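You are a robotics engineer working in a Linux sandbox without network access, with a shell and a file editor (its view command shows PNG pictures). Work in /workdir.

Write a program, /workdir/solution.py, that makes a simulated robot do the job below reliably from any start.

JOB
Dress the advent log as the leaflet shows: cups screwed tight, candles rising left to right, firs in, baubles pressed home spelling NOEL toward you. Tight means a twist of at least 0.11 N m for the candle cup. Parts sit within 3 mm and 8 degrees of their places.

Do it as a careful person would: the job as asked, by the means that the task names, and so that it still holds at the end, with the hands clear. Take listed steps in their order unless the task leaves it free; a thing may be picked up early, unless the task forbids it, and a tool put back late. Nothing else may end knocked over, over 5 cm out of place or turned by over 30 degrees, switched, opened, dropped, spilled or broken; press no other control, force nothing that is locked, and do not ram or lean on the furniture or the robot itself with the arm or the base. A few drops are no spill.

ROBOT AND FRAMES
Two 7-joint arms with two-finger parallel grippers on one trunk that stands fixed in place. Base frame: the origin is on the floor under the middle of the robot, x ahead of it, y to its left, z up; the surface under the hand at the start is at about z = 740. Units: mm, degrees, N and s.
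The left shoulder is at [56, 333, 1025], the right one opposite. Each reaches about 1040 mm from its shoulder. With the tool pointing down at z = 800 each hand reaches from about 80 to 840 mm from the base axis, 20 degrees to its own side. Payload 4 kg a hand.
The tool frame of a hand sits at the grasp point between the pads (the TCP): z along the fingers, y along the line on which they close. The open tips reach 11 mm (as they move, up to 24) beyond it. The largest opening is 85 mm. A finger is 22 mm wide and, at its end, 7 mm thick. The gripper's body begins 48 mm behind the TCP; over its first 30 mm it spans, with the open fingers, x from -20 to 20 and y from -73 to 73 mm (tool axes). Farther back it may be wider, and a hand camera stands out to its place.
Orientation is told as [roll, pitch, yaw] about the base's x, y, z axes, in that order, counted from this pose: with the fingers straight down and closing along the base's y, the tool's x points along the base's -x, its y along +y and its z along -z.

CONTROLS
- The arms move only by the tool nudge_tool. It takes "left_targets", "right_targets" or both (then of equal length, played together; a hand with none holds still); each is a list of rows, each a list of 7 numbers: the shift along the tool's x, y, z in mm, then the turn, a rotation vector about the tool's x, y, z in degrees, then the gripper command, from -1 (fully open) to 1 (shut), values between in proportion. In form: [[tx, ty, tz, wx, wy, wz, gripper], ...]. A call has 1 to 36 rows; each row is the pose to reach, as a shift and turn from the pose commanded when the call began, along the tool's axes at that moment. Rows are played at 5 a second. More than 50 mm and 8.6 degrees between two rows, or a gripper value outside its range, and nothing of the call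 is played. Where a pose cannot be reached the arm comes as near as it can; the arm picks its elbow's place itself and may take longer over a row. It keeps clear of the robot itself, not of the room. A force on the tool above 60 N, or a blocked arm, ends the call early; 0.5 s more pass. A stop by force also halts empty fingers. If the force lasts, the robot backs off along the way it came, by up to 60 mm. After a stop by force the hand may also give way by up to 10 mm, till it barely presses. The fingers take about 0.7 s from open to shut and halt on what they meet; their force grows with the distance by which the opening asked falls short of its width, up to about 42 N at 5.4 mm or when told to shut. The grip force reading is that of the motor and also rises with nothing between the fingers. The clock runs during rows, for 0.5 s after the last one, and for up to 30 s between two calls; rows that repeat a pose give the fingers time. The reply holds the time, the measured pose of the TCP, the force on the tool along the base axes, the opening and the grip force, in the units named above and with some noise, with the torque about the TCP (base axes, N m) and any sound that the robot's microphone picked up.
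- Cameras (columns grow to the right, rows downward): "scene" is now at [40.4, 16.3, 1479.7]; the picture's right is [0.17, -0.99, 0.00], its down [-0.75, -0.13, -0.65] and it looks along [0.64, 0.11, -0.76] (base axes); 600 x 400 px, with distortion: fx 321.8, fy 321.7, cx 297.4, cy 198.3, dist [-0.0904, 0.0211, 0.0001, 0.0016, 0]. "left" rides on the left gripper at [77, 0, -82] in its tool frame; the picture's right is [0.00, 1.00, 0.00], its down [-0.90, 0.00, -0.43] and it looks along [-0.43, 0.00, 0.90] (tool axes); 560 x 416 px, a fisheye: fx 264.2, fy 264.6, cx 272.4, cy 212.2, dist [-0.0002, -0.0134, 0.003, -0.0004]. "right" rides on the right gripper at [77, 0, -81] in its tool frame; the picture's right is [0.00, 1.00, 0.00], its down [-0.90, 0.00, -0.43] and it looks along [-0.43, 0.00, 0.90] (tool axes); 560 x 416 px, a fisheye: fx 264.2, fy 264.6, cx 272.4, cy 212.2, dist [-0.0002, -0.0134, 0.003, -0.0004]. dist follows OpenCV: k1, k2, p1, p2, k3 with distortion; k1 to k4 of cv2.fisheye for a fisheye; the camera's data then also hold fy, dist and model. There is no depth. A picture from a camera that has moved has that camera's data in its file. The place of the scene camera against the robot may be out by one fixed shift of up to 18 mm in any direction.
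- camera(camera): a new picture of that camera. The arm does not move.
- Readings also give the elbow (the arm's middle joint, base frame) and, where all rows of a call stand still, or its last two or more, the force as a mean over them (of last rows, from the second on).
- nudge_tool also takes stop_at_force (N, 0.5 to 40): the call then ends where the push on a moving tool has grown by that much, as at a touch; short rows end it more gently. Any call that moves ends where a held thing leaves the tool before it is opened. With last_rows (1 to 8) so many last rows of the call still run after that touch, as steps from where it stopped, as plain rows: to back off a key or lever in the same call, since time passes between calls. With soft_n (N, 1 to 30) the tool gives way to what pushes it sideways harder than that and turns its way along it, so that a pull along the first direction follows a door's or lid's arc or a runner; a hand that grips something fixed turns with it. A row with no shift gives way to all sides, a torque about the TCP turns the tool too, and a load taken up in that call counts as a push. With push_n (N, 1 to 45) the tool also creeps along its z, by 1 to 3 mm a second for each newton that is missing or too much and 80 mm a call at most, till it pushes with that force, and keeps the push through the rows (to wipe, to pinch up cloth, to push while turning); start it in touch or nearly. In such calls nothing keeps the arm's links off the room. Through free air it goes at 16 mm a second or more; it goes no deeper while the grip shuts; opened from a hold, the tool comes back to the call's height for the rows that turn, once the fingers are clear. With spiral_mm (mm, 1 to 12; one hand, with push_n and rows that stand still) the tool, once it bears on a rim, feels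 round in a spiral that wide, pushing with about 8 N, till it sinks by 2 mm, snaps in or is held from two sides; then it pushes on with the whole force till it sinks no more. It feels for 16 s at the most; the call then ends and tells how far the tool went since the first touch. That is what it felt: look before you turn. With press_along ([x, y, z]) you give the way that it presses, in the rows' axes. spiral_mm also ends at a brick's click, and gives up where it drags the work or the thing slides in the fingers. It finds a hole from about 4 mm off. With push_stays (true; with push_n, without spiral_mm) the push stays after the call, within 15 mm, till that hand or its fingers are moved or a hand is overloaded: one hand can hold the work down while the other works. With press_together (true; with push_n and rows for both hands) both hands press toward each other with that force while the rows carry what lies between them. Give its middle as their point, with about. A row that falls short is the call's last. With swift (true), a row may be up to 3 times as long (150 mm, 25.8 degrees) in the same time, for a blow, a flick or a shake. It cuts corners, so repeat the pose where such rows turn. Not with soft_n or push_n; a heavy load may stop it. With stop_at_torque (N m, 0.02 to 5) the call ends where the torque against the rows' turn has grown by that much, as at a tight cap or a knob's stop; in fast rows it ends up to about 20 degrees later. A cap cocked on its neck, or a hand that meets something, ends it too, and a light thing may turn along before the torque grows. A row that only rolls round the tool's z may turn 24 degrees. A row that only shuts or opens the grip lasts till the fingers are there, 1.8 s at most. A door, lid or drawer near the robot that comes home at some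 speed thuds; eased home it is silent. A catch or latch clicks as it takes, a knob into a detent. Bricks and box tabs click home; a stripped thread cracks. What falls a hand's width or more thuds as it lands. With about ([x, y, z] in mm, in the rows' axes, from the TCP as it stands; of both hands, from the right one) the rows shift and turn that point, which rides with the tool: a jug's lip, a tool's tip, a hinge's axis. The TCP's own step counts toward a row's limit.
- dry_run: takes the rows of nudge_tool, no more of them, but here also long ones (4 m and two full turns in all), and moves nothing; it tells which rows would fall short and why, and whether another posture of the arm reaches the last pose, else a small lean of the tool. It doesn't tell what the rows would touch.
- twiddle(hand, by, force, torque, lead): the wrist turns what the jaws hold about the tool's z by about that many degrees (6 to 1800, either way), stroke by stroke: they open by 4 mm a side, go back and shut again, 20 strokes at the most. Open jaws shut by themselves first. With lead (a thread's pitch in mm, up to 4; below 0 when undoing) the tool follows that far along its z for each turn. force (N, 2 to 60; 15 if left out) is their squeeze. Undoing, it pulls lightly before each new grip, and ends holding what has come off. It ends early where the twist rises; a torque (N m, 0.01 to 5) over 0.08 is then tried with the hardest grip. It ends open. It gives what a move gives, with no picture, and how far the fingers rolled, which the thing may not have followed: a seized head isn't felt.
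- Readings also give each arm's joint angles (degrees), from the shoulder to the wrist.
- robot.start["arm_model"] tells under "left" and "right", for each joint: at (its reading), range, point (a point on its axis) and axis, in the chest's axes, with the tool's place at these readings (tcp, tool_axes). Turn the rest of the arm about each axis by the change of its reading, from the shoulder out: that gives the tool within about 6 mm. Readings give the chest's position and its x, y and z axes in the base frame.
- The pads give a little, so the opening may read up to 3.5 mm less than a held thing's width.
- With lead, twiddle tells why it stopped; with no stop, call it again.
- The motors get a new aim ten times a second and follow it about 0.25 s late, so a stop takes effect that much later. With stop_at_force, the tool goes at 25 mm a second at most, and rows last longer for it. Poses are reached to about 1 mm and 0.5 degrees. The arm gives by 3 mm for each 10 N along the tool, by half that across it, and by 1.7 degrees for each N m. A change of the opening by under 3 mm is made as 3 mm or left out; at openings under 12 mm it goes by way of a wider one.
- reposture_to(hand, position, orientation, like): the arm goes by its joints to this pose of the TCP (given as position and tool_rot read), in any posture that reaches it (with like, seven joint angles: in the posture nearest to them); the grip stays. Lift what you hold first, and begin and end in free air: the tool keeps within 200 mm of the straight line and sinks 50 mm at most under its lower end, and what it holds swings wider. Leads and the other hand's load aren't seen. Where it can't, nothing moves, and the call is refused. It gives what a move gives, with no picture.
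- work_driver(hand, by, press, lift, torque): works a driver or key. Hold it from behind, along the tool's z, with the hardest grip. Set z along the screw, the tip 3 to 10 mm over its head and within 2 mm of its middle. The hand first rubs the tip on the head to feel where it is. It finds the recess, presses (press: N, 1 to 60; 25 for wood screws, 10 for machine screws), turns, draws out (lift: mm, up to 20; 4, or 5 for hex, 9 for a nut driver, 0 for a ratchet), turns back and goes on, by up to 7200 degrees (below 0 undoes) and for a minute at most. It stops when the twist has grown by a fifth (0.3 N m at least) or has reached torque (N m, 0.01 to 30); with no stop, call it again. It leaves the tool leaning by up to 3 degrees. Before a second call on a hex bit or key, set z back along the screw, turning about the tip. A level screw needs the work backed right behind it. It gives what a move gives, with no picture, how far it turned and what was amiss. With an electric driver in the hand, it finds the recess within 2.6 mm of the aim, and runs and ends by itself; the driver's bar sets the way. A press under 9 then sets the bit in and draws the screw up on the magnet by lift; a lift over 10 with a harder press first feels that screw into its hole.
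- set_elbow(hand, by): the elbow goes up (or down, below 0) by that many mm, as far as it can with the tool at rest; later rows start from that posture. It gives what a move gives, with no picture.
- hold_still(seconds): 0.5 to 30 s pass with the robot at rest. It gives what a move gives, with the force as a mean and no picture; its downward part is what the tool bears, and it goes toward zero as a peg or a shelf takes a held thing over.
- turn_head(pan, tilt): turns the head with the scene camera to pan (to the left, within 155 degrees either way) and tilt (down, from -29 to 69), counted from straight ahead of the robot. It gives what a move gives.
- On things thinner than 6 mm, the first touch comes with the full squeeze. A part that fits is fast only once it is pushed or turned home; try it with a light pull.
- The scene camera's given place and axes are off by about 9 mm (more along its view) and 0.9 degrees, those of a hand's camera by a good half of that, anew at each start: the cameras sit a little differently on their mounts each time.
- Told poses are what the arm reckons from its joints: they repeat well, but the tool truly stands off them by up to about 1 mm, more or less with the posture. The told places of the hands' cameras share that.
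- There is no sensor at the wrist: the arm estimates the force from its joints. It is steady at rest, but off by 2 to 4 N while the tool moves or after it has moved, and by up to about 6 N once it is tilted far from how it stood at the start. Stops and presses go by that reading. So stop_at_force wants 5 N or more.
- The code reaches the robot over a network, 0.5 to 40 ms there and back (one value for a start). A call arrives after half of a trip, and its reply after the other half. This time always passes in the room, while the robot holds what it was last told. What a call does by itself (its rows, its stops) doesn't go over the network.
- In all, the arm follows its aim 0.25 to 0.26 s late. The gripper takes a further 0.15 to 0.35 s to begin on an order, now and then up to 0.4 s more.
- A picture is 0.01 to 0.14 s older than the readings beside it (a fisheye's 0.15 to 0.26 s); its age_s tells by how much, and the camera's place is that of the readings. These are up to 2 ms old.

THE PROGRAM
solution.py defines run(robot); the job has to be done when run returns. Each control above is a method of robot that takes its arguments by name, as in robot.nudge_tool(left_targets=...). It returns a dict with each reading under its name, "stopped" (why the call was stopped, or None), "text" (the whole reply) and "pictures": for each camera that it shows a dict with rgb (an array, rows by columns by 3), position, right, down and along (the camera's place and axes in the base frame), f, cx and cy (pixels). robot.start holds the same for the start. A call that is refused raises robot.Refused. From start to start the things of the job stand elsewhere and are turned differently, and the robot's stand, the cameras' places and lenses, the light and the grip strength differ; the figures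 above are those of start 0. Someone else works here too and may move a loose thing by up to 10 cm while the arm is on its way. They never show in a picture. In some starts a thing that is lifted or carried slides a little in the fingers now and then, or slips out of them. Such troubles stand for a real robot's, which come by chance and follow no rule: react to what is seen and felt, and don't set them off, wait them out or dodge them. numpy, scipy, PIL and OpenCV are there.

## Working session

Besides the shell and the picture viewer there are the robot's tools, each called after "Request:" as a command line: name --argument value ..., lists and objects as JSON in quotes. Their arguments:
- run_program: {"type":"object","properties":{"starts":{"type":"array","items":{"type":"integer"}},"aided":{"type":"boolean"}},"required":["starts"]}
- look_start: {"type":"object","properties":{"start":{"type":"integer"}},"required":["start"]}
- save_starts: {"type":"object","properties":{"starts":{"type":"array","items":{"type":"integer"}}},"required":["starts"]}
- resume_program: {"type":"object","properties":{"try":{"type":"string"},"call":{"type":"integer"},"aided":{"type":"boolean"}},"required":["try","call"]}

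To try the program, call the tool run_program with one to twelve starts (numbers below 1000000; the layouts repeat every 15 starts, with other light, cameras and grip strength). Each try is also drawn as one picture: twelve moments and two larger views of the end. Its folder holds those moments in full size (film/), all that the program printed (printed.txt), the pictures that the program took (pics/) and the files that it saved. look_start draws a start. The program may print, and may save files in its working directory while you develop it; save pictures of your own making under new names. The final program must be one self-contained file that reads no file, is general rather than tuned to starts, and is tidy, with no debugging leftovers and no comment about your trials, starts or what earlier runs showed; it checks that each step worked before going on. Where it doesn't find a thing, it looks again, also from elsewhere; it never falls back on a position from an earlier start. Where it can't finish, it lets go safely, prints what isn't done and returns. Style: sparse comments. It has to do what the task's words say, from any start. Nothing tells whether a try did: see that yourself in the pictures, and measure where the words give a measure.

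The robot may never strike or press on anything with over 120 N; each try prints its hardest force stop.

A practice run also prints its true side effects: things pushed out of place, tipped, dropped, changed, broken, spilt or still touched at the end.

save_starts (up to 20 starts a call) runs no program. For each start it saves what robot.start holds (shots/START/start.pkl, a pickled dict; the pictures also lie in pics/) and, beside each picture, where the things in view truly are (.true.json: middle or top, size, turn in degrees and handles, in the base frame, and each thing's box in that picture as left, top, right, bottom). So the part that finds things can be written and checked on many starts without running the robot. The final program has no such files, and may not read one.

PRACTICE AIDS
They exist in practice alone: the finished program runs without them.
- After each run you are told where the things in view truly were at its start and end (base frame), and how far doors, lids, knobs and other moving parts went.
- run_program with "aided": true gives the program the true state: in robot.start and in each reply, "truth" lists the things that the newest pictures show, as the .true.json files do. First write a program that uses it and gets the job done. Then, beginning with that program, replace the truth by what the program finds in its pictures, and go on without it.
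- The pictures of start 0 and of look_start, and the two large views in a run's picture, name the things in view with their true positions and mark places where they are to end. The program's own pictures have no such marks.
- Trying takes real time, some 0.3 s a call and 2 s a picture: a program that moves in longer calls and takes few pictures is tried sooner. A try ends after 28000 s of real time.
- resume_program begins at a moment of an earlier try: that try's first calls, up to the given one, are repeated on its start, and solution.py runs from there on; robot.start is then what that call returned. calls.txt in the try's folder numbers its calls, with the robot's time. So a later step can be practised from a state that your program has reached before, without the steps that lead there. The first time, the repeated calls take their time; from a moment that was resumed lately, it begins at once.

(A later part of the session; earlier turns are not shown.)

```bash
cd /workdir/dev; cat p4_boards.py p5_things.py
```

```text
# ---------------------------------------------------------------- log and racks

AREA = ((240.0, 900.0), (-600.0, 640.0))
CELL = 4.0
GRID = np.stack(np.meshgrid(*(np.arange(low, high, CELL) for low, high in AREA), indexing='ij'), -1)
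ROW = (-99.0, -33.0, 33.0, 99.0)


def level(z):
    return np.dstack([GRID, np.full(GRID.shape[:2], z)])


class Board:
    """A flat piece of wood. Its own x runs to the right and its y to the back, seen from its front."""
    name, size, top, marks, laden = '', (0, 0), 0.0, (), ()

    def __init__(self, x, y, yaw):
        self.pose = vec(x, y, yaw)

    @property
    def yaw(self):
        return self.pose[2]

    def place(self, local, z=None):
        local = np.asarray(local, float)
        return (at_height(self.pose, self.top if z is None else z)
                + local[..., :1] * heading(self.yaw) + local[..., 1:] * heading(self.yaw + 90))

    def clearance(self, points):
        offset = np.asarray(points)[..., :2] - self.pose[:2]
        local = np.stack([offset @ heading(self.yaw)[:2], offset @ heading(self.yaw + 90)[:2]], -1)
        beyond = abs(local) - np.array(self.size) / 2
        return norm(np.maximum(beyond, 0)) + np.minimum(beyond.max(-1), 0)

    def solids(self):
        corners = np.array([(-1, -1), (1, -1), (1, 1), (-1, 1)]) * self.size / 2
        cuts = [corners * (0.25, 1) + (share * self.size[0], 0) for share in (-0.375, -0.125, 0.125, 0.375)]
        return [np.vstack([self.place(cut), self.place(cut, TABLE)]) for cut in cuts]

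    @classmethod
    def find(cls, views, others=(), near=None, within=130.0):
        """Fits the outline to the wood in the pictures, then the holes; None if it is not there."""
        points = level(cls.top)
        votes = [v.at(v.tint('wood') - v.tint('table') + sum(map(v.tint, cls.laden)), points) for v in views]
        wood = np.clip(np.sum(votes, 0) / np.maximum(np.sum(np.abs(votes), 0), 1), -1, 1)
        for other in others:
            wood[other.clearance(points) < 0] = -0.5
        allowed = True if near is None else norm(GRID - near[:2]) < within
        half = int(norm(vec(*cls.size)) / 2 / CELL) + 6
        window = np.stack(np.mgrid[-half:half + 1, -half:half + 1], -1) * CELL
        best = (0.0, None)
        for yaw in np.arange(-180.0, 0.0, 3.0):
            outside = cls(0, 0, yaw).clearance(window)
            inner, rim, ring = outside < 0, (outside < 0) & (outside > -16), (outside > 0) & (outside < 16)
            kernel = 0.4 * inner / inner.sum() + 0.3 * rim / rim.sum() - 0.3 * ring / ring.sum()
            score = cv2.filter2D(wood, -1, kernel.astype(np.float32), borderType=cv2.BORDER_CONSTANT) * allowed
            i = np.unravel_index(score.argmax(), score.shape)
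            if score[i] > best[0]:
                best = (score[i], cls(*GRID[i], yaw))
        score, board = best
        if score < 0.5:
            return None
        return board.orient(views)

    def orient(self, views):
        both = [self, type(self)(*self.pose[:2], wrap(self.yaw + 180))]
        counts = [board.snap(views) for board in both]
        return both[int(counts[1] > counts[0])]

    def pairs(self, view, within):
        """The marks that a picture shows, as (place on the board, pixel)."""
        pixels = view.marks()
        if not len(pixels) or not len(self.marks):
            return []
        gaps = norm(self.place(self.marks)[:, None] - view.on_level(pixels, self.top))
        return [(mark, pixels[row.argmin()]) for mark, row in zip(self.marks, gaps) if row.min() < within]

    def snap(self, views, within=14.0):
        """Corrects the pose by the marks; returns how many of them agree."""
        start, seen = self.pose.copy(), []
        for limit in (within, within / 2, within / 3):
            seen = [(view, *pair) for view in views for pair in self.pairs(view, limit)]

            def misses(pose):
                self.pose = pose
                off = [view.project(self.place(mark)) - pixel for view, mark, pixel in seen]
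                return np.concatenate(off + [(pose - start) / (12, 12, 3)])

            self.pose = least_squares(misses, self.pose, loss='soft_l1').x
        return len(seen)


class Log(Board):
    name, size, top = 'log', (360, 114), 785.0
    studs = [(x, 30.0) for x in ROW]
    holes = [(x, -30.0) for x in ROW]
    slots = [(-152.0, 0.0), (152.0, 0.0)]
    marks = holes + slots


class PickRack(Board):
    name, size, top = 'pick rack', (140, 230), 760.0
    holes = [(-35.0, -75.0), (35.0, -75.0), (-35.0, 0.0), (35.0, 0.0)]
    slots = [(-40.0, 82.0), (40.0, 82.0)]
    marks = holes + slots


class CandleRack(Board):
    name, size, top, laden = 'candle rack', (120, 120), 756.0, ('red',)
    holes = [(x, y) for y in (-32.0, 32.0) for x in (-32.0, 32.0)]

    def orient(self, views):
        return CandleRack(*self.pose[:2], (self.yaw + 135) % 90 - 135)


def calibrate(sightings):
    """How a camera truly sits on its hand, from groups of pictures that each show the log at rest."""
    state = np.concatenate([np.zeros(6)] + [log.pose for log, _ in sightings])

    def misses(values):
        for (log, views), pose in zip(sightings, values[6:].reshape(-1, 3)):
            log.pose = pose
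            for view in views:
                view.remount(values[:6])
        off = [(view.project(log.place(mark)) - pixel) / 0.5 for log, view, mark, pixel in seen]
        return np.concatenate(off + [values[:6] / (4, 4, 7, 0.4, 0.4, 0.4)])

    seen = []
    misses(state)
    for within in (20, 6, 3):
        seen = [(log, view, *pair) for log, views in sightings for view in views for pair in log.pairs(view, within)]
        state = least_squares(misses, state, loss='soft_l1', f_scale=1.5).x
        left_over = misses(state)
    if len(seen) < 10 or np.sqrt(np.mean(left_over ** 2)) > 2:
        raise Trouble('the holes of the log were not seen well enough')
    return state[:6]


# ---------------------------------------------------------------- parts

def turned(*profile):
    """Convex pieces of a solid of revolution, from its (height, radius) pairs."""
    ring = heading(np.arange(0.0, 360.0, 15.0))
    return [np.vstack([ring * r + UP * z for z, r in pair]) for pair in zip(profile, profile[1:])]


def slab(bottom, low_width, top, top_width):
    return np.array([(x, side * width / 2, z) for x in (-2, 2) for side in (-1, 1)
                     for z, width in ((bottom, low_width), (top, top_width))], float)


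def stance(axis, front):
    front = unit(front - (front @ axis) * axis)
    return np.column_stack([front, np.cross(axis, front), axis])


# Strokes of the letters and numerals, as (mm to the right, mm up from their middle).
GLYPHS = {
    'N': [[(-6.4, -9.5), (-6.4, 9.7)], [(-9, 9.7), (-4.9, 9.7), (6.2, -9), (6.5, 9.7)], [(4, 9.7), (9, 9.7)]],
    'O': [[(7.8 * np.cos(a), 9.7 * np.sin(a)) for a in np.linspace(0, 2 * np.pi, 17)]],
    'E': [[(6.3, 4), (6.3, 7.2), (-8, 7.2)], [(-4.1, 7.2), (-4.1, -13.5), (7, -13.5), (8, -7)],
          [(-4.1, -2.5), (3.7, -2.5)], [(3.7, 1), (3.7, -6)]],
    'L': [[(-8, 9.7), (-0.5, 9.7)], [(-4.2, 9.7), (-4.2, -10), (6.5, -10), (8, -4)]],
    '1': [[(-4.5, 6), (0.5, 8.5), (0.5, -9)], [(-4, -9), (4.5, -9)]],
    '2': [[(-5, 5), (-2.5, 8.5), (2, 8.5), (3.7, 4.5), (2, 0), (-5, -8), (5, -8)]],
    '3': [[(-4.5, 6.5), (-1, 8.8), (2.7, 6.5), (2, 2.5), (-1, 1), (3.3, -1.5), (3.8, -5.5), (0, -9), (-5, -7.5)]],
    '4': [[(2, -9.5), (2, 8.5), (-6, -4), (6, -4)]],
}


class Thing:
    """A part. Its own origin is at its foot, its z runs up along it and its x out of its front."""
    name, tint, pieces, length, width = '', '', (), 0.0, 0.0
    LEGIBLE = 0.45

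    def __init__(self, foot, R=None):
        self.foot, self.R = np.array(foot, float), turn([0, 0, 180]) if R is None else R
        self.match = self.cover = 0.0
        self.holder = None

    @property
    def axis(self):
        return self.R[:, 2]

    @property
    def front(self):
        return self.R[:, 0]

    @property
    def tilt(self):
        return angle_between(self.axis, UP)

    @property
    def middle(self):
        return self.point(self.length / 2)

    def point(self, height):
        return self.foot + height * self.axis

    def solids(self):
        return [self.foot + piece @ self.R.T for piece in self.pieces]

    def bulk(self):
        return self.solids()

    def body(self):
        return np.vstack(self.bulk())

    def sink(self, depth):
        """Leaves so much of the foot out of the outline as is hidden in a hole."""
        return self

    def rotate(self, rotation, pivot):
        self.foot, self.R = pivot + rotation @ (self.foot - pivot), rotation @ self.R

    def evidence(self, view):
        """Pixels that speak for the part, and those that speak against it."""
        own = view.tint(self.tint)
        return own, (1 - own) * np.maximum(view.tint('table'), view.tint('wood') * (view.light > -0.33))

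    def fit(self, views, shifts=(20, 20, 0), turns=(0, 0, 0), axes=np.eye(3), pivot=None, hidden=(), blurs=(3, 1.2)):
        """Moves the part till its outline lies on the pictures; shifts and turns tell how far it may be off."""
        foot, R = self.foot, self.R
        pivot = foot if pivot is None else pivot
        spread = vec(*shifts, *turns)
        free = np.flatnonzero(spread)
        windows = [w for w in (Window(view, self, hidden) for view in views) if w.shape]
        state = np.zeros(6)

        def misses(values, blur):
            self.foot, self.R = foot, R
            self.rotate(turn(axes @ values[3:]), pivot)
            self.foot = self.foot + axes @ values[:3]
            return np.concatenate([w.misses(self, blur) for w in windows] + [values[free] / spread[free]])

        for blur in blurs if len(free) else ():
            now = misses(state, blur)
            for _ in range(6):
                probes = np.diag([0.6] * 3 + [1.5] * 3)[free]
                slope = np.array([misses(state + d, blur) - misses(state - d, blur) for d in probes])
                step = np.linalg.lstsq(slope.T / 2, -now, rcond=None)[0] @ probes
                tries = [(misses(state + share * step, blur), share) for share in (0.5, 1, 2)]
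                then, share = min(tries, key=lambda t: t[0] @ t[0])
                if then @ then > 0.997 * (now @ now):
                    break
                now, state = then, state + share * step
        misses(state, 1)
        right, wrong, area = np.sum([w.tally(self) for w in windows] + [np.zeros(3)], 0)
        self.match, self.cover = right / (right + wrong + 1e-6), right / (area + 1e-6)
        return self

    def read_front(self, views):
        """Turns the part's front to where its letter or numeral is seen; returns how well that matched."""
        height, glyph = self.label()
        spins, rises = np.meshgrid(np.arange(-180.0, 180.0), np.arange(-11.0, 11.1, 0.5))
        radius = self.girth(height + rises)
        points = self.foot + (heading(spins) * radius[..., None] + (height + rises)[..., None] * UP) @ self.R.T
        normals = unit(points - self.hub(height + rises))
        near = slice(180 - 42, 180 + 43)
        flat = np.dstack([radius * np.sin(np.radians(spins)), rises])[:, near]
        line = np.vstack([np.linspace(a, b, 25) for stroke in GLYPHS[glyph] for a, b in zip(stroke, stroke[1:])])
        wanted = np.exp(-(norm(flat[:, :, None] - line).min(-1) / 1.3) ** 2)
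        scores = np.zeros(360)
        for view in views:
            ink = view.at(self.ink(view), points)
            weight = np.clip(3 * np.sum(normals * unit(view.origin - points), -1) - 0.9, 0, 1)
            for i in range(360):
                w, seen = (np.roll(image, 180 - i, 1)[:, near] for image in (weight, ink))
                if w.mean() > 0.45:
                    a, b = wanted - np.average(wanted, weights=w), seen - np.average(seen, weights=w)
                    match = (w * a * b).sum() / np.sqrt((w * a * a).sum() * (w * (b * b + 0.003)).sum())
                    scores[i] = max(scores[i], match)
        if scores.max() > self.LEGIBLE:
            self.R = self.R @ turn([0, 0, scores.argmax() - 180])
        return scores.max()


class Window:
    """The piece of a picture around a part."""

    def __init__(self, view, thing, hidden):
        pixels = view.project(thing.body())
        self.view = view
        self.low = np.clip(pixels.min(0) - 18, 0, view.size).astype(int)
        high = np.clip(pixels.max(0) + 18, 0, view.size).astype(int)
        self.shape = tuple(high - self.low)[::-1] if (high - self.low).min() > 20 else None
        if self.shape:
            shown = 1 - cv2.dilate(self.draw(hidden), np.ones((3, 3)))
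            self.own, self.bare = (e[self.low[1]:high[1], self.low[0]:high[0]] * shown for e in thing.evidence(view))

    def draw(self, solids):
        return self.view.draw(solids, self.low, self.shape, 4)

    def misses(self, thing, blur):
        mask = self.draw(thing.solids())
        return 2 * cv2.GaussianBlur(mask * self.bare - (1 - mask) * self.own, (0, 0), blur).ravel()

    def tally(self, thing):
        mask = self.draw(thing.solids())
        ring = cv2.dilate(mask, np.ones((13, 13))) - mask
        return (mask * self.own).sum(), (mask * self.bare + ring * self.own).sum(), mask.sum()


class Group(Thing):
    """Several parts of one colour that stand fixed to each other."""

    def __init__(self, origin, members):
        super().__init__(origin, np.eye(3))
        self.tint = members[0].tint
        self.pieces = [solid - origin for member in members for solid in member.solids()]


class Cup(Thing):
    name, tint, length, width = 'cup', 'brass', 28.0, 30.0
    pieces = turned((0, 15), (28, 15))

    def evidence(self, view):
        own = np.maximum(view.tint('brass'), view.tint('wood') * (view.light < -0.36))
        return own, (1 - own) * super().evidence(view)[1]


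class Candle(Thing):
    name, tint, width = 'candle', 'red', 22.0
    LENGTHS = (62.0, 77.0, 92.0, 107.0)

    def __init__(self, foot, R=None, length=62.0, sunk=0.0):
        super().__init__(foot, R)
        self.length = length
        self.sink(sunk)

    def sink(self, depth):
        self.pieces = turned(*[(z, 11) for z in np.linspace(depth, self.length - 12, 4)], (self.length - 6, 2))
        return self

    def label(self):
        return self.length - 31.5, str(self.LENGTHS.index(self.length) + 1)

    def girth(self, heights):
        return np.full_like(heights, 11)

    def hub(self, heights):
        return self.point(heights[..., None])

    def ink(self, view):
        return np.clip(np.exp(view.logs[..., 1]), 0, 0.8)


class Fir(Thing):
    name, tint, length, width = 'fir', 'green', 92.0, 4.0
    crown = [slab(11.5, 48, 34, 23), slab(34, 34.5, 57.5, 16.5), slab(57.5, 21.5, 91, 0.5)]
    pieces = crown + [slab(0, 30, 12, 30)]

    def sink(self, depth):
        self.pieces = self.crown if depth else Fir.pieces
        return self


class Bauble(Thing):
    name, tint, length, width = 'bauble', 'brass', 67.0, 45.0
    RADIUS, STEM = 22.5, 44.5
    COLOURS = {'N': 'red', 'O': 'champagne', 'E': 'blue', 'L': 'copper'}
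    pieces = turned((0, 2.0), (14, 2.5)) + turned((14, 7.3), (23, 7.3))
    ball = np.vstack(turned(*[(44.5 - 22.5 * np.cos(a), 22.5 * np.sin(a)) for a in np.linspace(0, np.pi, 11)]))

    def __init__(self, centre, letter, R=None):
        super().__init__(centre, R)
        self.letter, self.foot = letter, self.foot - self.STEM * self.axis

    @property
    def middle(self):
        return self.point(self.STEM)

    def bulk(self):
        return self.solids() + [self.sphere()]

    def sphere(self):
        return self.foot + self.ball @ self.R.T

    def label(self):
        return self.STEM + 4.5, self.letter

    def girth(self, heights):
        return np.sqrt(self.RADIUS ** 2 - (heights - self.STEM) ** 2)

    def hub(self, heights):
        return self.middle

    def ink(self, view):
        return view.tint('red') if self.letter == 'O' else np.clip(np.exp(view.logs.min(-1)), 0, 0.9)

    def circle(self, view, search=7.0):
        """The ball's middle by its outline in one picture, and the share of the outline that shows."""
        centre = self.middle
        a, b = across(unit(centre - view.origin))
        distance = norm(centre - view.origin)
        radius = (self.RADIUS - 0.5) * distance / np.sqrt(distance ** 2 - self.RADIUS ** 2)
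        around = heading(np.arange(0.0, 360.0, 5.0))[:, :2]
        steps = np.arange(-2 * search - 3, 2 * search + 3, 0.25)
        points = centre + (radius + steps)[:, None, None] * (around @ np.array([a, b]))
        colours = np.dstack([view.at(image, points) for image in (view.light, 2.5 * view.warm, 2.5 * view.yellow)])
        edge = np.tanh(norm(ndimage.gaussian_filter1d(colours, 1.5 * distance / 150, 0, order=1)) * distance / 6)
        shifts = np.arange(-search, search + 0.1, 0.5)
        tries = np.array(list(itertools.product(shifts, shifts, np.arange(-1.5, 1.6, 0.5))))
        basis = np.column_stack([around, np.ones(len(around))])
        rim, columns = tries @ basis.T, np.arange(len(around))
        rows = np.round((rim - steps[0]) / 0.25).astype(int)
        outside = edge[np.minimum(rows + 10, len(steps) - 1), columns]
        best = (edge[rows, columns] - 0.4 * outside).mean(1).argmax()
        near = np.clip(rows[best] + np.arange(-5, 6)[:, None], 0, len(steps) - 1)
        weight = edge[near, columns] ** 3 + 1e-6
        found, strength = np.average(steps[near], 0, weight), edge[near, columns].max(0)
        fit = least_squares(lambda x: (basis @ x - found) * strength, tries[best], loss='soft_l1', f_scale=0.25).x
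        seen = centre + fit[0] * a + fit[1] * b
        share = np.mean((abs(basis @ fit - found) < 0.6) & (strength > 0.35))
        return view.origin + (seen - view.origin) * radius / (radius + fit[2]), share

    def fit_ball(self, views, spread=(20, 20, 0.3), search=7.0):
        rows, targets, shares = [np.diag(1 / vec(*spread))], [self.middle / spread], []
        for view in views:
            centre, share = self.circle(view, search)
            shares.append(share)
            if share > 0.35:
                along, scale = unit(centre - view.origin), norm(centre - view.origin) / 150
                rows.append(np.array([*across(along), along / 8 / scale]) * share / (0.5 * scale))
                targets.append(rows[-1] @ centre)
        self.foot = np.linalg.lstsq(np.vstack(rows), np.concatenate(targets), rcond=None)[0] - self.STEM * self.axis
        self.roundness = max(shares)
        return self

    def likeness(self, view):
        """How well a picture shows a mirror ball of this letter's colour here, from 0 to 1."""
        centre, share = self.circle(view)
        a, b = across(unit(centre - view.origin))
        disc = np.array([centre + u * a + v * b for u in range(-18, 19, 3) for v in range(-18, 19, 3)
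                         if np.hypot(u, v) < 19])
        colour = view.at(view.tint(self.COLOURS[self.letter]), disc).mean()
        glitter = view.at(view.light, disc).std()
        return share * min(colour / 0.5, 1) * min(glitter / 0.12, 1)

    def fit_pin(self, views, turns=(15, 15, 0), axes=None):
        return self.fit(views, (0, 0, 0), turns, self.R if axes is None else axes, self.middle, [self.sphere()], (2, 1))

    def find_pin(self, views):
        """Tries the ways in which a bauble can lie, and keeps the one that the pictures bear out."""
        centre, best = self.middle, (-np.inf, None)
        for tilt, yaw in itertools.product((62, 82, 102), range(0, 360, 6)):
            R = turn([0, 0, yaw]) @ turn([0, -tilt, 0]) @ turn([0, 0, -90])
            points = centre - np.linspace(25, 43, 7)[:, None] * R[:, 2]
            score = 0.0
            for view in views:
                clear = norm(np.cross(unit(points - view.origin), centre - view.origin)) > self.RADIUS + 1
                own, bare = (view.at(e, points) for e in self.evidence(view))
                score += (clear * (own - 0.7 * bare)).sum() / norm(centre - view.origin)
            best = max(best, (score, R), key=lambda b: b[0])
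        self.rotate(best[1] @ self.R.T, centre)
        return self.fit_pin(views)
```

```bash
cd /workdir/dev; cat p6_table.py p7_hand.py
```

```text
# ---------------------------------------------------------------- the table

def cell_of(points):
    cells = np.round((np.asarray(points)[..., :2] - GRID[0, 0]) / CELL).astype(int)
    cells = np.clip(cells, 0, np.array(GRID.shape[:2]) - 1)
    return cells[..., 0], cells[..., 1]


def footprint(solid):
    mask = np.zeros(GRID.shape[:2], np.uint8)
    corners = np.round((solid[:, 1::-1] - GRID[0, 0, ::-1]) / CELL * 16).astype(np.int32)
    return cv2.fillConvexPoly(mask, cv2.convexHull(corners), 1, cv2.LINE_8, 4) > 0


def room_around(blocked):
    return ndimage.distance_transform_edt(~blocked) * CELL


def facing(board):
    return turn([0, 0, board.yaw - 90])


class Table:
    """What stands where, as last seen."""
    FAR_EDGE = 800.0

    def __init__(self):
        self.log = self.pick_rack = self.candle_rack = None
        self.things, self.fitted = [], {}
        self.clutter = np.zeros(GRID.shape[:2], bool)

    @property
    def boards(self):
        return [board for board in (self.log, self.pick_rack, self.candle_rack) if board]

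    def floor(self):
        heights = np.full(GRID.shape[:2], TABLE)
        for board in self.boards:
            heights[board.clearance(GRID) < 0] = board.top
        return heights

    def heights(self, skip=()):
        heights = np.maximum(self.floor(), TABLE + 18 * self.clutter)
        for thing in self.everything(skip):
            for solid in thing.bulk():
                heights = np.maximum(heights, footprint(solid) * solid[:, 2].max())
        return heights

    def everything(self, skip=()):
        return [thing for thing in self.things + list(self.fitted.values()) if thing not in skip]

    def solids(self, skip=()):
        return [solid for thing in self.everything(skip) for solid in thing.bulk()]

    def loose(self, kind):
        return [thing for thing in self.things if isinstance(thing, kind)]

    def forget(self, thing):
        self.things = [other for other in self.things if other is not thing]
        self.fitted = {place: other for place, other in self.fitted.items() if other is not thing}

    def move_board(self, board, pose):
        """Takes a new pose for a board and for what it holds."""
        spin, old = turn([0, 0, pose[2] - board.yaw]), at_height(board.pose, 0)
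        for thing in self.everything():
            if thing.holder == board.name:
                thing.rotate(spin, old)
                thing.foot = thing.foot + at_height(pose, 0) - old
        board.pose = vec(*pose)

    def track(self, board, views):
        """Follows a board into new pictures; returns how far it had moved, or None if they do not show it."""
        seen = type(board)(*board.pose)
        if seen.snap(views, 9.0) < 2:
            seen = type(board).find(views, [b for b in self.boards if b is not board], board.pose)
            if seen is None:
                return None
            seen.pose[2] += 180 * round((board.yaw - seen.yaw) / 180)
            seen.snap(views)
        moved = norm(seen.place(board.marks) - board.place(board.marks)).max()
        self.move_board(board, seen.pose)
        return moved

    def find_boards(self, views):
        found = []
        for kind, old in zip((Log, PickRack, CandleRack), (self.log, self.pick_rack, self.candle_rack)):
            board = kind.find(views, [b for b in found if b])
            if board and old:
                if self.fitted or kind is not Log:
                    board.pose[2] += 180 * round((old.yaw - board.yaw) / 180)
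                self.move_board(old, board.pose)
            found.append(old or board)
        self.log, self.pick_rack, self.candle_rack = found

    def read(self, views):
        """Takes stock of all that the pictures show."""
        self.find_boards(views)
        self.things = []
        if self.candle_rack:
            self.things += self.racked_candles(views)
        if self.pick_rack:
            self.things += self.racked_firs(views)
        for letter in 'NOEL':
            if ('bauble', 'NOEL'.index(letter)) not in self.fitted:
                self.things += self.find_bauble(views, letter)
        self.things += self.find_cups(views)
        self.find_clutter(views)

    def peaks(self, view, image, lift, radius, least):
        """Places on the table and the boards where a colour fills a disc, the best first."""
        points = level(0)
        points[..., 2] = self.floor() + lift
        seen = view.at(image * view.unobstructed() * view.without(self.solids(), 3), points)
        seen = cv2.GaussianBlur(seen, (0, 0), radius / CELL / 1.5) * (GRID[..., 0] < self.FAR_EDGE + 40)
        tops = (seen >= ndimage.maximum_filter(seen, 9)) & (seen > least)
        return points[tops][np.argsort(-seen[tops])][:12]

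    def find_cups(self, views):
        cups = []
        for view in views:
            for point in self.peaks(view, view.tint('brass'), 17, 12, 0.4):
                cup = Cup(point - 17 * UP).fit([view], hidden=self.solids())
                if cup.match > 0.72 and cup.cover > 0.65:
                    cups.append((norm(cup.foot - view.origin) / cup.match, cup))
        kept = []
        for _, cup in sorted(cups, key=lambda pair: pair[0]):
            if all(norm(cup.middle - other.middle) > 27 for other in kept):
                kept.append(cup)
        return kept

    def find_bauble(self, views, letter):
        rack, found = self.pick_rack, []
        for view in views:
            spots = self.peaks(view, view.tint(Bauble.COLOURS[letter]), Bauble.RADIUS, 15, 0.3)
            guesses = [Bauble(spot, letter) for spot in spots]
            for hole in rack.holes if rack else ():
                guesses.append(Bauble(rack.place(hole, rack.top - 14 + Bauble.STEM), letter, facing(rack)))
                guesses[-1].holder = rack.name
            for ball in guesses:
                ball.fit_ball([view])
                in_place = not ball.holder or norm((rack.place(rack.holes) - ball.foot)[:, :2]).min() < 7
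                score = ball.likeness(view) * in_place
                if score > 0.55:
                    found.append((score + 0.1 * bool(ball.holder) - norm(ball.middle - view.origin) / 2000, ball))
        if not found:
            return []
        ball = max(found, key=lambda pair: pair[0])[1]
        return [ball if ball.holder else ball.find_pin(views)]

    def racked_firs(self, views):
        rack, firs = self.pick_rack, []
        for slot in rack.slots:
            fir = Fir(rack.place(slot, rack.top - 12), facing(rack)).sink(12)
            fir.holder = rack.name
            if fir.fit(views, (4, 4, 0)).match > 0.6 and fir.cover > 0.3:
                firs.append(fir)
        return firs

    def racked_candles(self, views):
        """Finds which length of candle stands in which hole of the rack."""
        rack = self.candle_rack

        def candles(lengths):
            return [Candle(rack.place(hole, rack.top - 12), facing(rack), length, 12)
                    for hole, length in zip(rack.holes, lengths) if length]

        def misfit(lengths):
            masks = (w.draw([s for candle in candles(lengths) for s in candle.solids()]) for w in windows)
            return sum((m * (w.bare + 0.2 * (1 - w.own)) + (1 - m) * w.own).sum() for m, w in zip(masks, windows))

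        lengths = [Candle.LENGTHS[-1]] * 4
        whole = Group(rack.place((0, 0)), candles(lengths))
        near = [s for thing in self.fitted.values() for s in thing.bulk()]
        windows = [w for w in (Window(view, whole, near) for view in views) if w.shape]
        for _ in range(3):
            for i in range(4):
                lengths[i] = min((0,) + Candle.LENGTHS, key=lambda x: misfit(lengths[:i] + [x] + lengths[i + 1:]))
            if any(lengths):
                spin = 4 * (np.count_nonzero(lengths) > 1)
                group = Group(rack.place((0, 0)), candles(lengths)).fit(views, (8, 8, 0), (0, 0, spin), hidden=near)
                rack.pose = vec(*group.foot[:2], rack.yaw + azimuth(group.front))
        found = candles(lengths)
        for candle in found:
            candle.holder = rack.name
        return found

    def find_clutter(self, views):
        """Marks what is neither bare table nor a known thing, the floor beside the table included."""
        known = self.solids() + [solid for board in self.boards for solid in board.solids()]
        bare, other, seen = np.zeros((3, *GRID.shape[:2]), bool)
        for view in views:
            free = view.unobstructed()
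            shown, table = view.at(free * view.without(known, 9), level(TABLE + 4)) > 0.5, view.tint('table')
            is_table = view.at(table, level(TABLE + 4)) > 0.7
            bare, other = bare | (shown & is_table), other | (shown & ~is_table)
            seen |= view.at(free, level(TABLE)) > 0.5
        self.clutter = ndimage.binary_opening((other & ~bare) | ~seen, np.ones((2, 2)))

    def free_spot(self, near, side, room, avoid=False, skip=()):
        blocked = (self.heights(skip) > TABLE) | avoid | (GRID[..., 0] > 700) | (side * GRID[..., 1] > 520)
        space = room_around(blocked)
        cost = norm(GRID - near[:2]) + 12 * np.maximum(room - space, 0) + 2 * np.maximum(40 - side * GRID[..., 1], 0)
        best = np.unravel_index(cost.argmin(), cost.shape)
        if space[best] < 0.6 * room:
            raise Trouble('there is no free place on the table')
        return at_height(GRID[best], TABLE)

    def log_route(self, goal):
        """Poses that lead the log to face the robot near the goal, and keep it off the racks and the other kit."""
        log = self.log
        fixed = self.clutter & (log.clearance(GRID) > 15)
        fixed |= GRID[..., 0] > max(self.FAR_EDGE - 20, np.vstack(log.solids())[:, 0].max() + 14)
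        for board in self.boards[1:]:
            fixed |= board.clearance(GRID) < 0
        movable = np.zeros_like(fixed)
        for thing in self.things:
            movable |= footprint(thing.body()) & (not thing.holder)
        xs, ys = log.pose[0] + 12 * np.arange(-30, 8), log.pose[1] + 12 * np.arange(-18, 19)
        yaws = np.arange(-180.0, 180.0, 7.5)
        centres = np.stack(np.meshgrid(xs, ys, indexing='ij'), -1)
        outline = [(x, y) for x in np.linspace(-180, 180, 25) for y in np.linspace(-57, 57, 5)]
        spaces = room_around(fixed), room_around(movable)
        cells = [cell_of(centres[:, :, None] + Log(0, 0, yaw).place(outline)[:, :2]) for yaw in yaws]
        hard, soft = (np.stack([space[c].min(-1) for c in cells], -1) for space in spaces)
        toll = 1 + np.maximum(28 - hard, 0) ** 2 / 20 + 1.5 * (soft < 22) + 10 * (abs(wrap(2 * yaws)) < 1)
        start = (30, 18, int(np.round((wrap(log.yaw) + 180) / 7.5)) % len(yaws))
        allowed = hard >= min(10, hard[start])
        front = int(np.flatnonzero(yaws == -90)[0])
        finish = norm((centres - goal) * (1, 0.7)) ** 2 / 60 + 8 * (soft[..., front] < 40)
        finish += np.maximum(45 - hard[..., front], 0)
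        moves = [(np.array(m), norm(vec(*m) * (1, 1, 1.5))) for m in itertools.product((-1, 0, 1), repeat=3) if any(m)]
        queue, before = [(0.0, start, None)], {}
        while queue:
            cost, node, parent = heapq.heappop(queue)
            if node in before:
                continue
            before[node] = parent
            if node == ():
                break
            if node[2] == front:
                heapq.heappush(queue, (cost + finish[node[:2]], (), node))
            for (i, j, k), length in moves:
                step = (node[0] + i, node[1] + j, (node[2] + k) % len(yaws))
                if 0 <= step[0] < len(xs) and 0 <= step[1] < len(ys) and allowed[step] and step not in before:
                    heapq.heappush(queue, (cost + 0.3 * length * toll[step], step, node))
        if () not in before:
            raise Trouble('there is no room to turn the log')
        route, node = [], before[()]
        while node is not None:
            route.insert(0, (xs[node[0]], ys[node[1]], yaws[node[2]]))
            node = before[node]
        route = np.array([log.pose] * 2 + route[1:] + route[-1:])
        route[:, 2] = np.unwrap(route[:, 2], period=360)
        return ndimage.uniform_filter1d(route, 3, 0, mode='nearest')


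# ---------------------------------------------------------------- hands

def gripper(gap):
    """Points on the outside of the fingers, the gripper's body and the camera, in the tool's frame."""
    tip, half = tip_reach(gap), gap / 2
    points = [(x, side * (half + y), tip - up)
              for up, thick in ((0, 7), (9, 8.5), (18, 10), (28, 12), (37, 14), (44, 23), (51, 32))
              for side in (-1, 1) for x in (-11, 0, 11) for y in (0, thick / 2, thick)]
    wide = 63 + gap / 8.5
    points += [(x, y, z) for z, deep in ((-48, 20), (-78, 30)) for x in (-deep, 0, deep)
               for y in np.linspace(-wide, wide, 13)]
    points += list(itertools.product((40, 55, 77, 100), (-24, -8, 8, 24), (-105, -85, -64)))
    ring = heading(np.arange(0.0, 360.0, 20.0))
    return np.vstack([points, ring * 45 - 90 * UP, ring * 62 - 165 * UP])


class Hand(Arm):
    def __init__(self, link, name, table):
        super().__init__(link, name)
        self.table, self.mount, self.sightings = table, np.zeros(6), []
        self.held = self.hold = None

    def look(self):
        return View(self.link.call('camera', camera=self.name)['pictures'][self.name], self.mount)

    def points(self, p, R, gap):
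        local = gripper(gap)
        if self.held:
            here, facing = self.pose()
            local = np.vstack([local, (self.carried().body() - here) @ facing])
        return p + local @ R.T

    def headroom(self, p, R, gap, heights):
        points = p + gripper(gap) @ R.T
        return (points[:, 2] - heights[cell_of(points)]).min()

    def go(self, p, R, rest=2):
        """Travels to a pose, high enough to clear all that is near the way."""
        a = self.aim[0]
        way = np.linspace(a, p, 12)[:, None, None, :2]
        near = norm(GRID - way).min(0) < 140
        top = self.table.heights()[near].max(initial=TABLE) if self.table.things else TABLE + 115
        hang = -min(self.points(np.zeros(3), facing, self.opening)[:, 2].min() for facing in (self.aim[1], R))
        self.travel(p, R, top + hang + 22, rest)

    def park(self):
        self.opening = MAX_GAP
        p, R = vec(370, self.side * 380, 1090), tool(-self.side * 22, 27)
        if self.off(p, R) > 8 or self.gap < 80:
            self.go(p, R)

    def leaned(self, p, R, pivot, most):
        """The pose, tipped about a point toward the shoulder as far as it takes to reach it; None if that is too far."""
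        axis = unit(np.cross(UP, self.shoulder - pivot))
        for angle in np.arange(0, most + 0.1, min(4.0, max(most / 3, 1))):
            tip = turn(axis * angle)
            if self.reaches(pivot + tip @ (p - pivot), tip @ R):
                return pivot + tip @ (p - pivot), tip @ R
        return None

    def peer(self, target, yaw, lean, distance):
        """Takes a picture of a point, as nearly from the asked side as the arm and the room allow."""
        heights = self.table.heights()
        self.opening = self.opening if self.held else MAX_GAP
        for farther, aside in itertools.product((0, 35, 70, 120), (0, -15, 15, -35, 35)):
            R = tool(yaw + aside, lean)
            pose = self.leaned(target - R @ (vec(-0.38, 0, 0.925) * (distance + farther) + (77, 0, -82)), R, target, 36)
            if pose and self.headroom(*pose, self.opening, ndimage.maximum_filter(heights, 7)) > 15:
                self.go(*pose)
                return self.look()
        raise Trouble(f'the {self.name} hand cannot look at {np.round(target)}')

    def calibrate(self, angles):
        log = self.table.log
        middle = log.place((0, -20))
        ahead = azimuth(middle - self.shoulder)
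        views = [self.peer(middle, ahead + self.side * aside, lean, distance) for aside, lean, distance in angles]
        self.sightings.append((Log(*log.pose), views))
        self.mount = calibrate(self.sightings)
        self.table.move_board(log, self.sightings[-1][0].pose)

    def lower(self, p, R=None, force=9.0):
        """Comes down to a pose, and stops at a touch on the way."""
        if not self.move(p, R, step=5.0, stop_at_force=force):
            raise Trouble(f'the {self.name} hand met something on its way down')

    def squeeze(self, width):
        self.opening = 0.0
        self.play([self.aim], rest=0)
        self.play([self.aim], rest=1)
        if not width - 4 < self.gap < width + 2.5 or self.gap < 1.5:
            raise Trouble(f'the {self.name} fingers closed to {self.gap:.0f} mm instead of {width:.0f} mm')

    def take(self, thing, p, R):
        """Grips a part at a pose below the hand, and lifts it off what it rests on."""
        self.lower(p, R)
        self.settle(p, R, 0.8)
        self.squeeze(thing.width)
        p, R = self.pose()
        pads = R[:, 1]
        flat = thing.front * np.sign(thing.front @ pads) if isinstance(thing, Fir) else None
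        if flat is not None:
            thing.rotate(turn_onto(flat, pads), p)
        elif not isinstance(thing, Bauble):
            thing.rotate(turn_onto(thing.axis, thing.axis - (thing.axis @ pads) * pads), p)
        grasped = thing.middle if isinstance(thing, Bauble) else thing.point((p - thing.foot) @ thing.axis)
        thing.foot = thing.foot - ((grasped - p) @ pads) * pads
        self.table.forget(thing)
        thing.holder = None
        self.attach(thing.sink(0))
        if not self.shift(26 * UP, step=9.0, rest=0):
            raise Trouble(f'the {thing.name} did not come up: {self.link.state["stopped"]}')

    def attach(self, thing):
        p, R = self.pose()
        self.held, self.hold = thing, ((thing.foot - p) @ R, R.T @ thing.R)

    def carried(self):
        p, R = self.pose()
        self.held.foot, self.held.R = p + R @ self.hold[0], R @ self.hold[1]
        return self.held

    def placing(self, foot, R):
        """The tool's pose that brings the held part to a foot and an orientation."""
        facing = R @ self.hold[1].T
        return foot - facing @ self.hold[0], facing

    def upright(self, yaw):
        """The held part's orientation when it stands upright with the tool at that yaw."""
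        facing = turn_onto(tool(0) @ self.hold[1][:, 2], UP) @ tool(0)
        return turn([0, 0, yaw - yaw_of(facing)]) @ facing @ self.hold[1]

    def let_go(self, play=9.0, rise=50.0):
        self.open_to(min(self.gap + play, MAX_GAP))
        self.held = None
        p, R = self.aim
        self.move(self.within_reach(p + rise * unit(UP - R[:, 2]), R), step=14.0, rest=2)

    def press(self, force, spiral=None):
        options = {'spiral_mm': spiral} if spiral else {}
        down = (-UP @ self.aim[1]).tolist()
        self.play([self.aim], rest=2 if spiral else 5, push_n=force, press_along=down, **options)
        return self.link.state['text']
```

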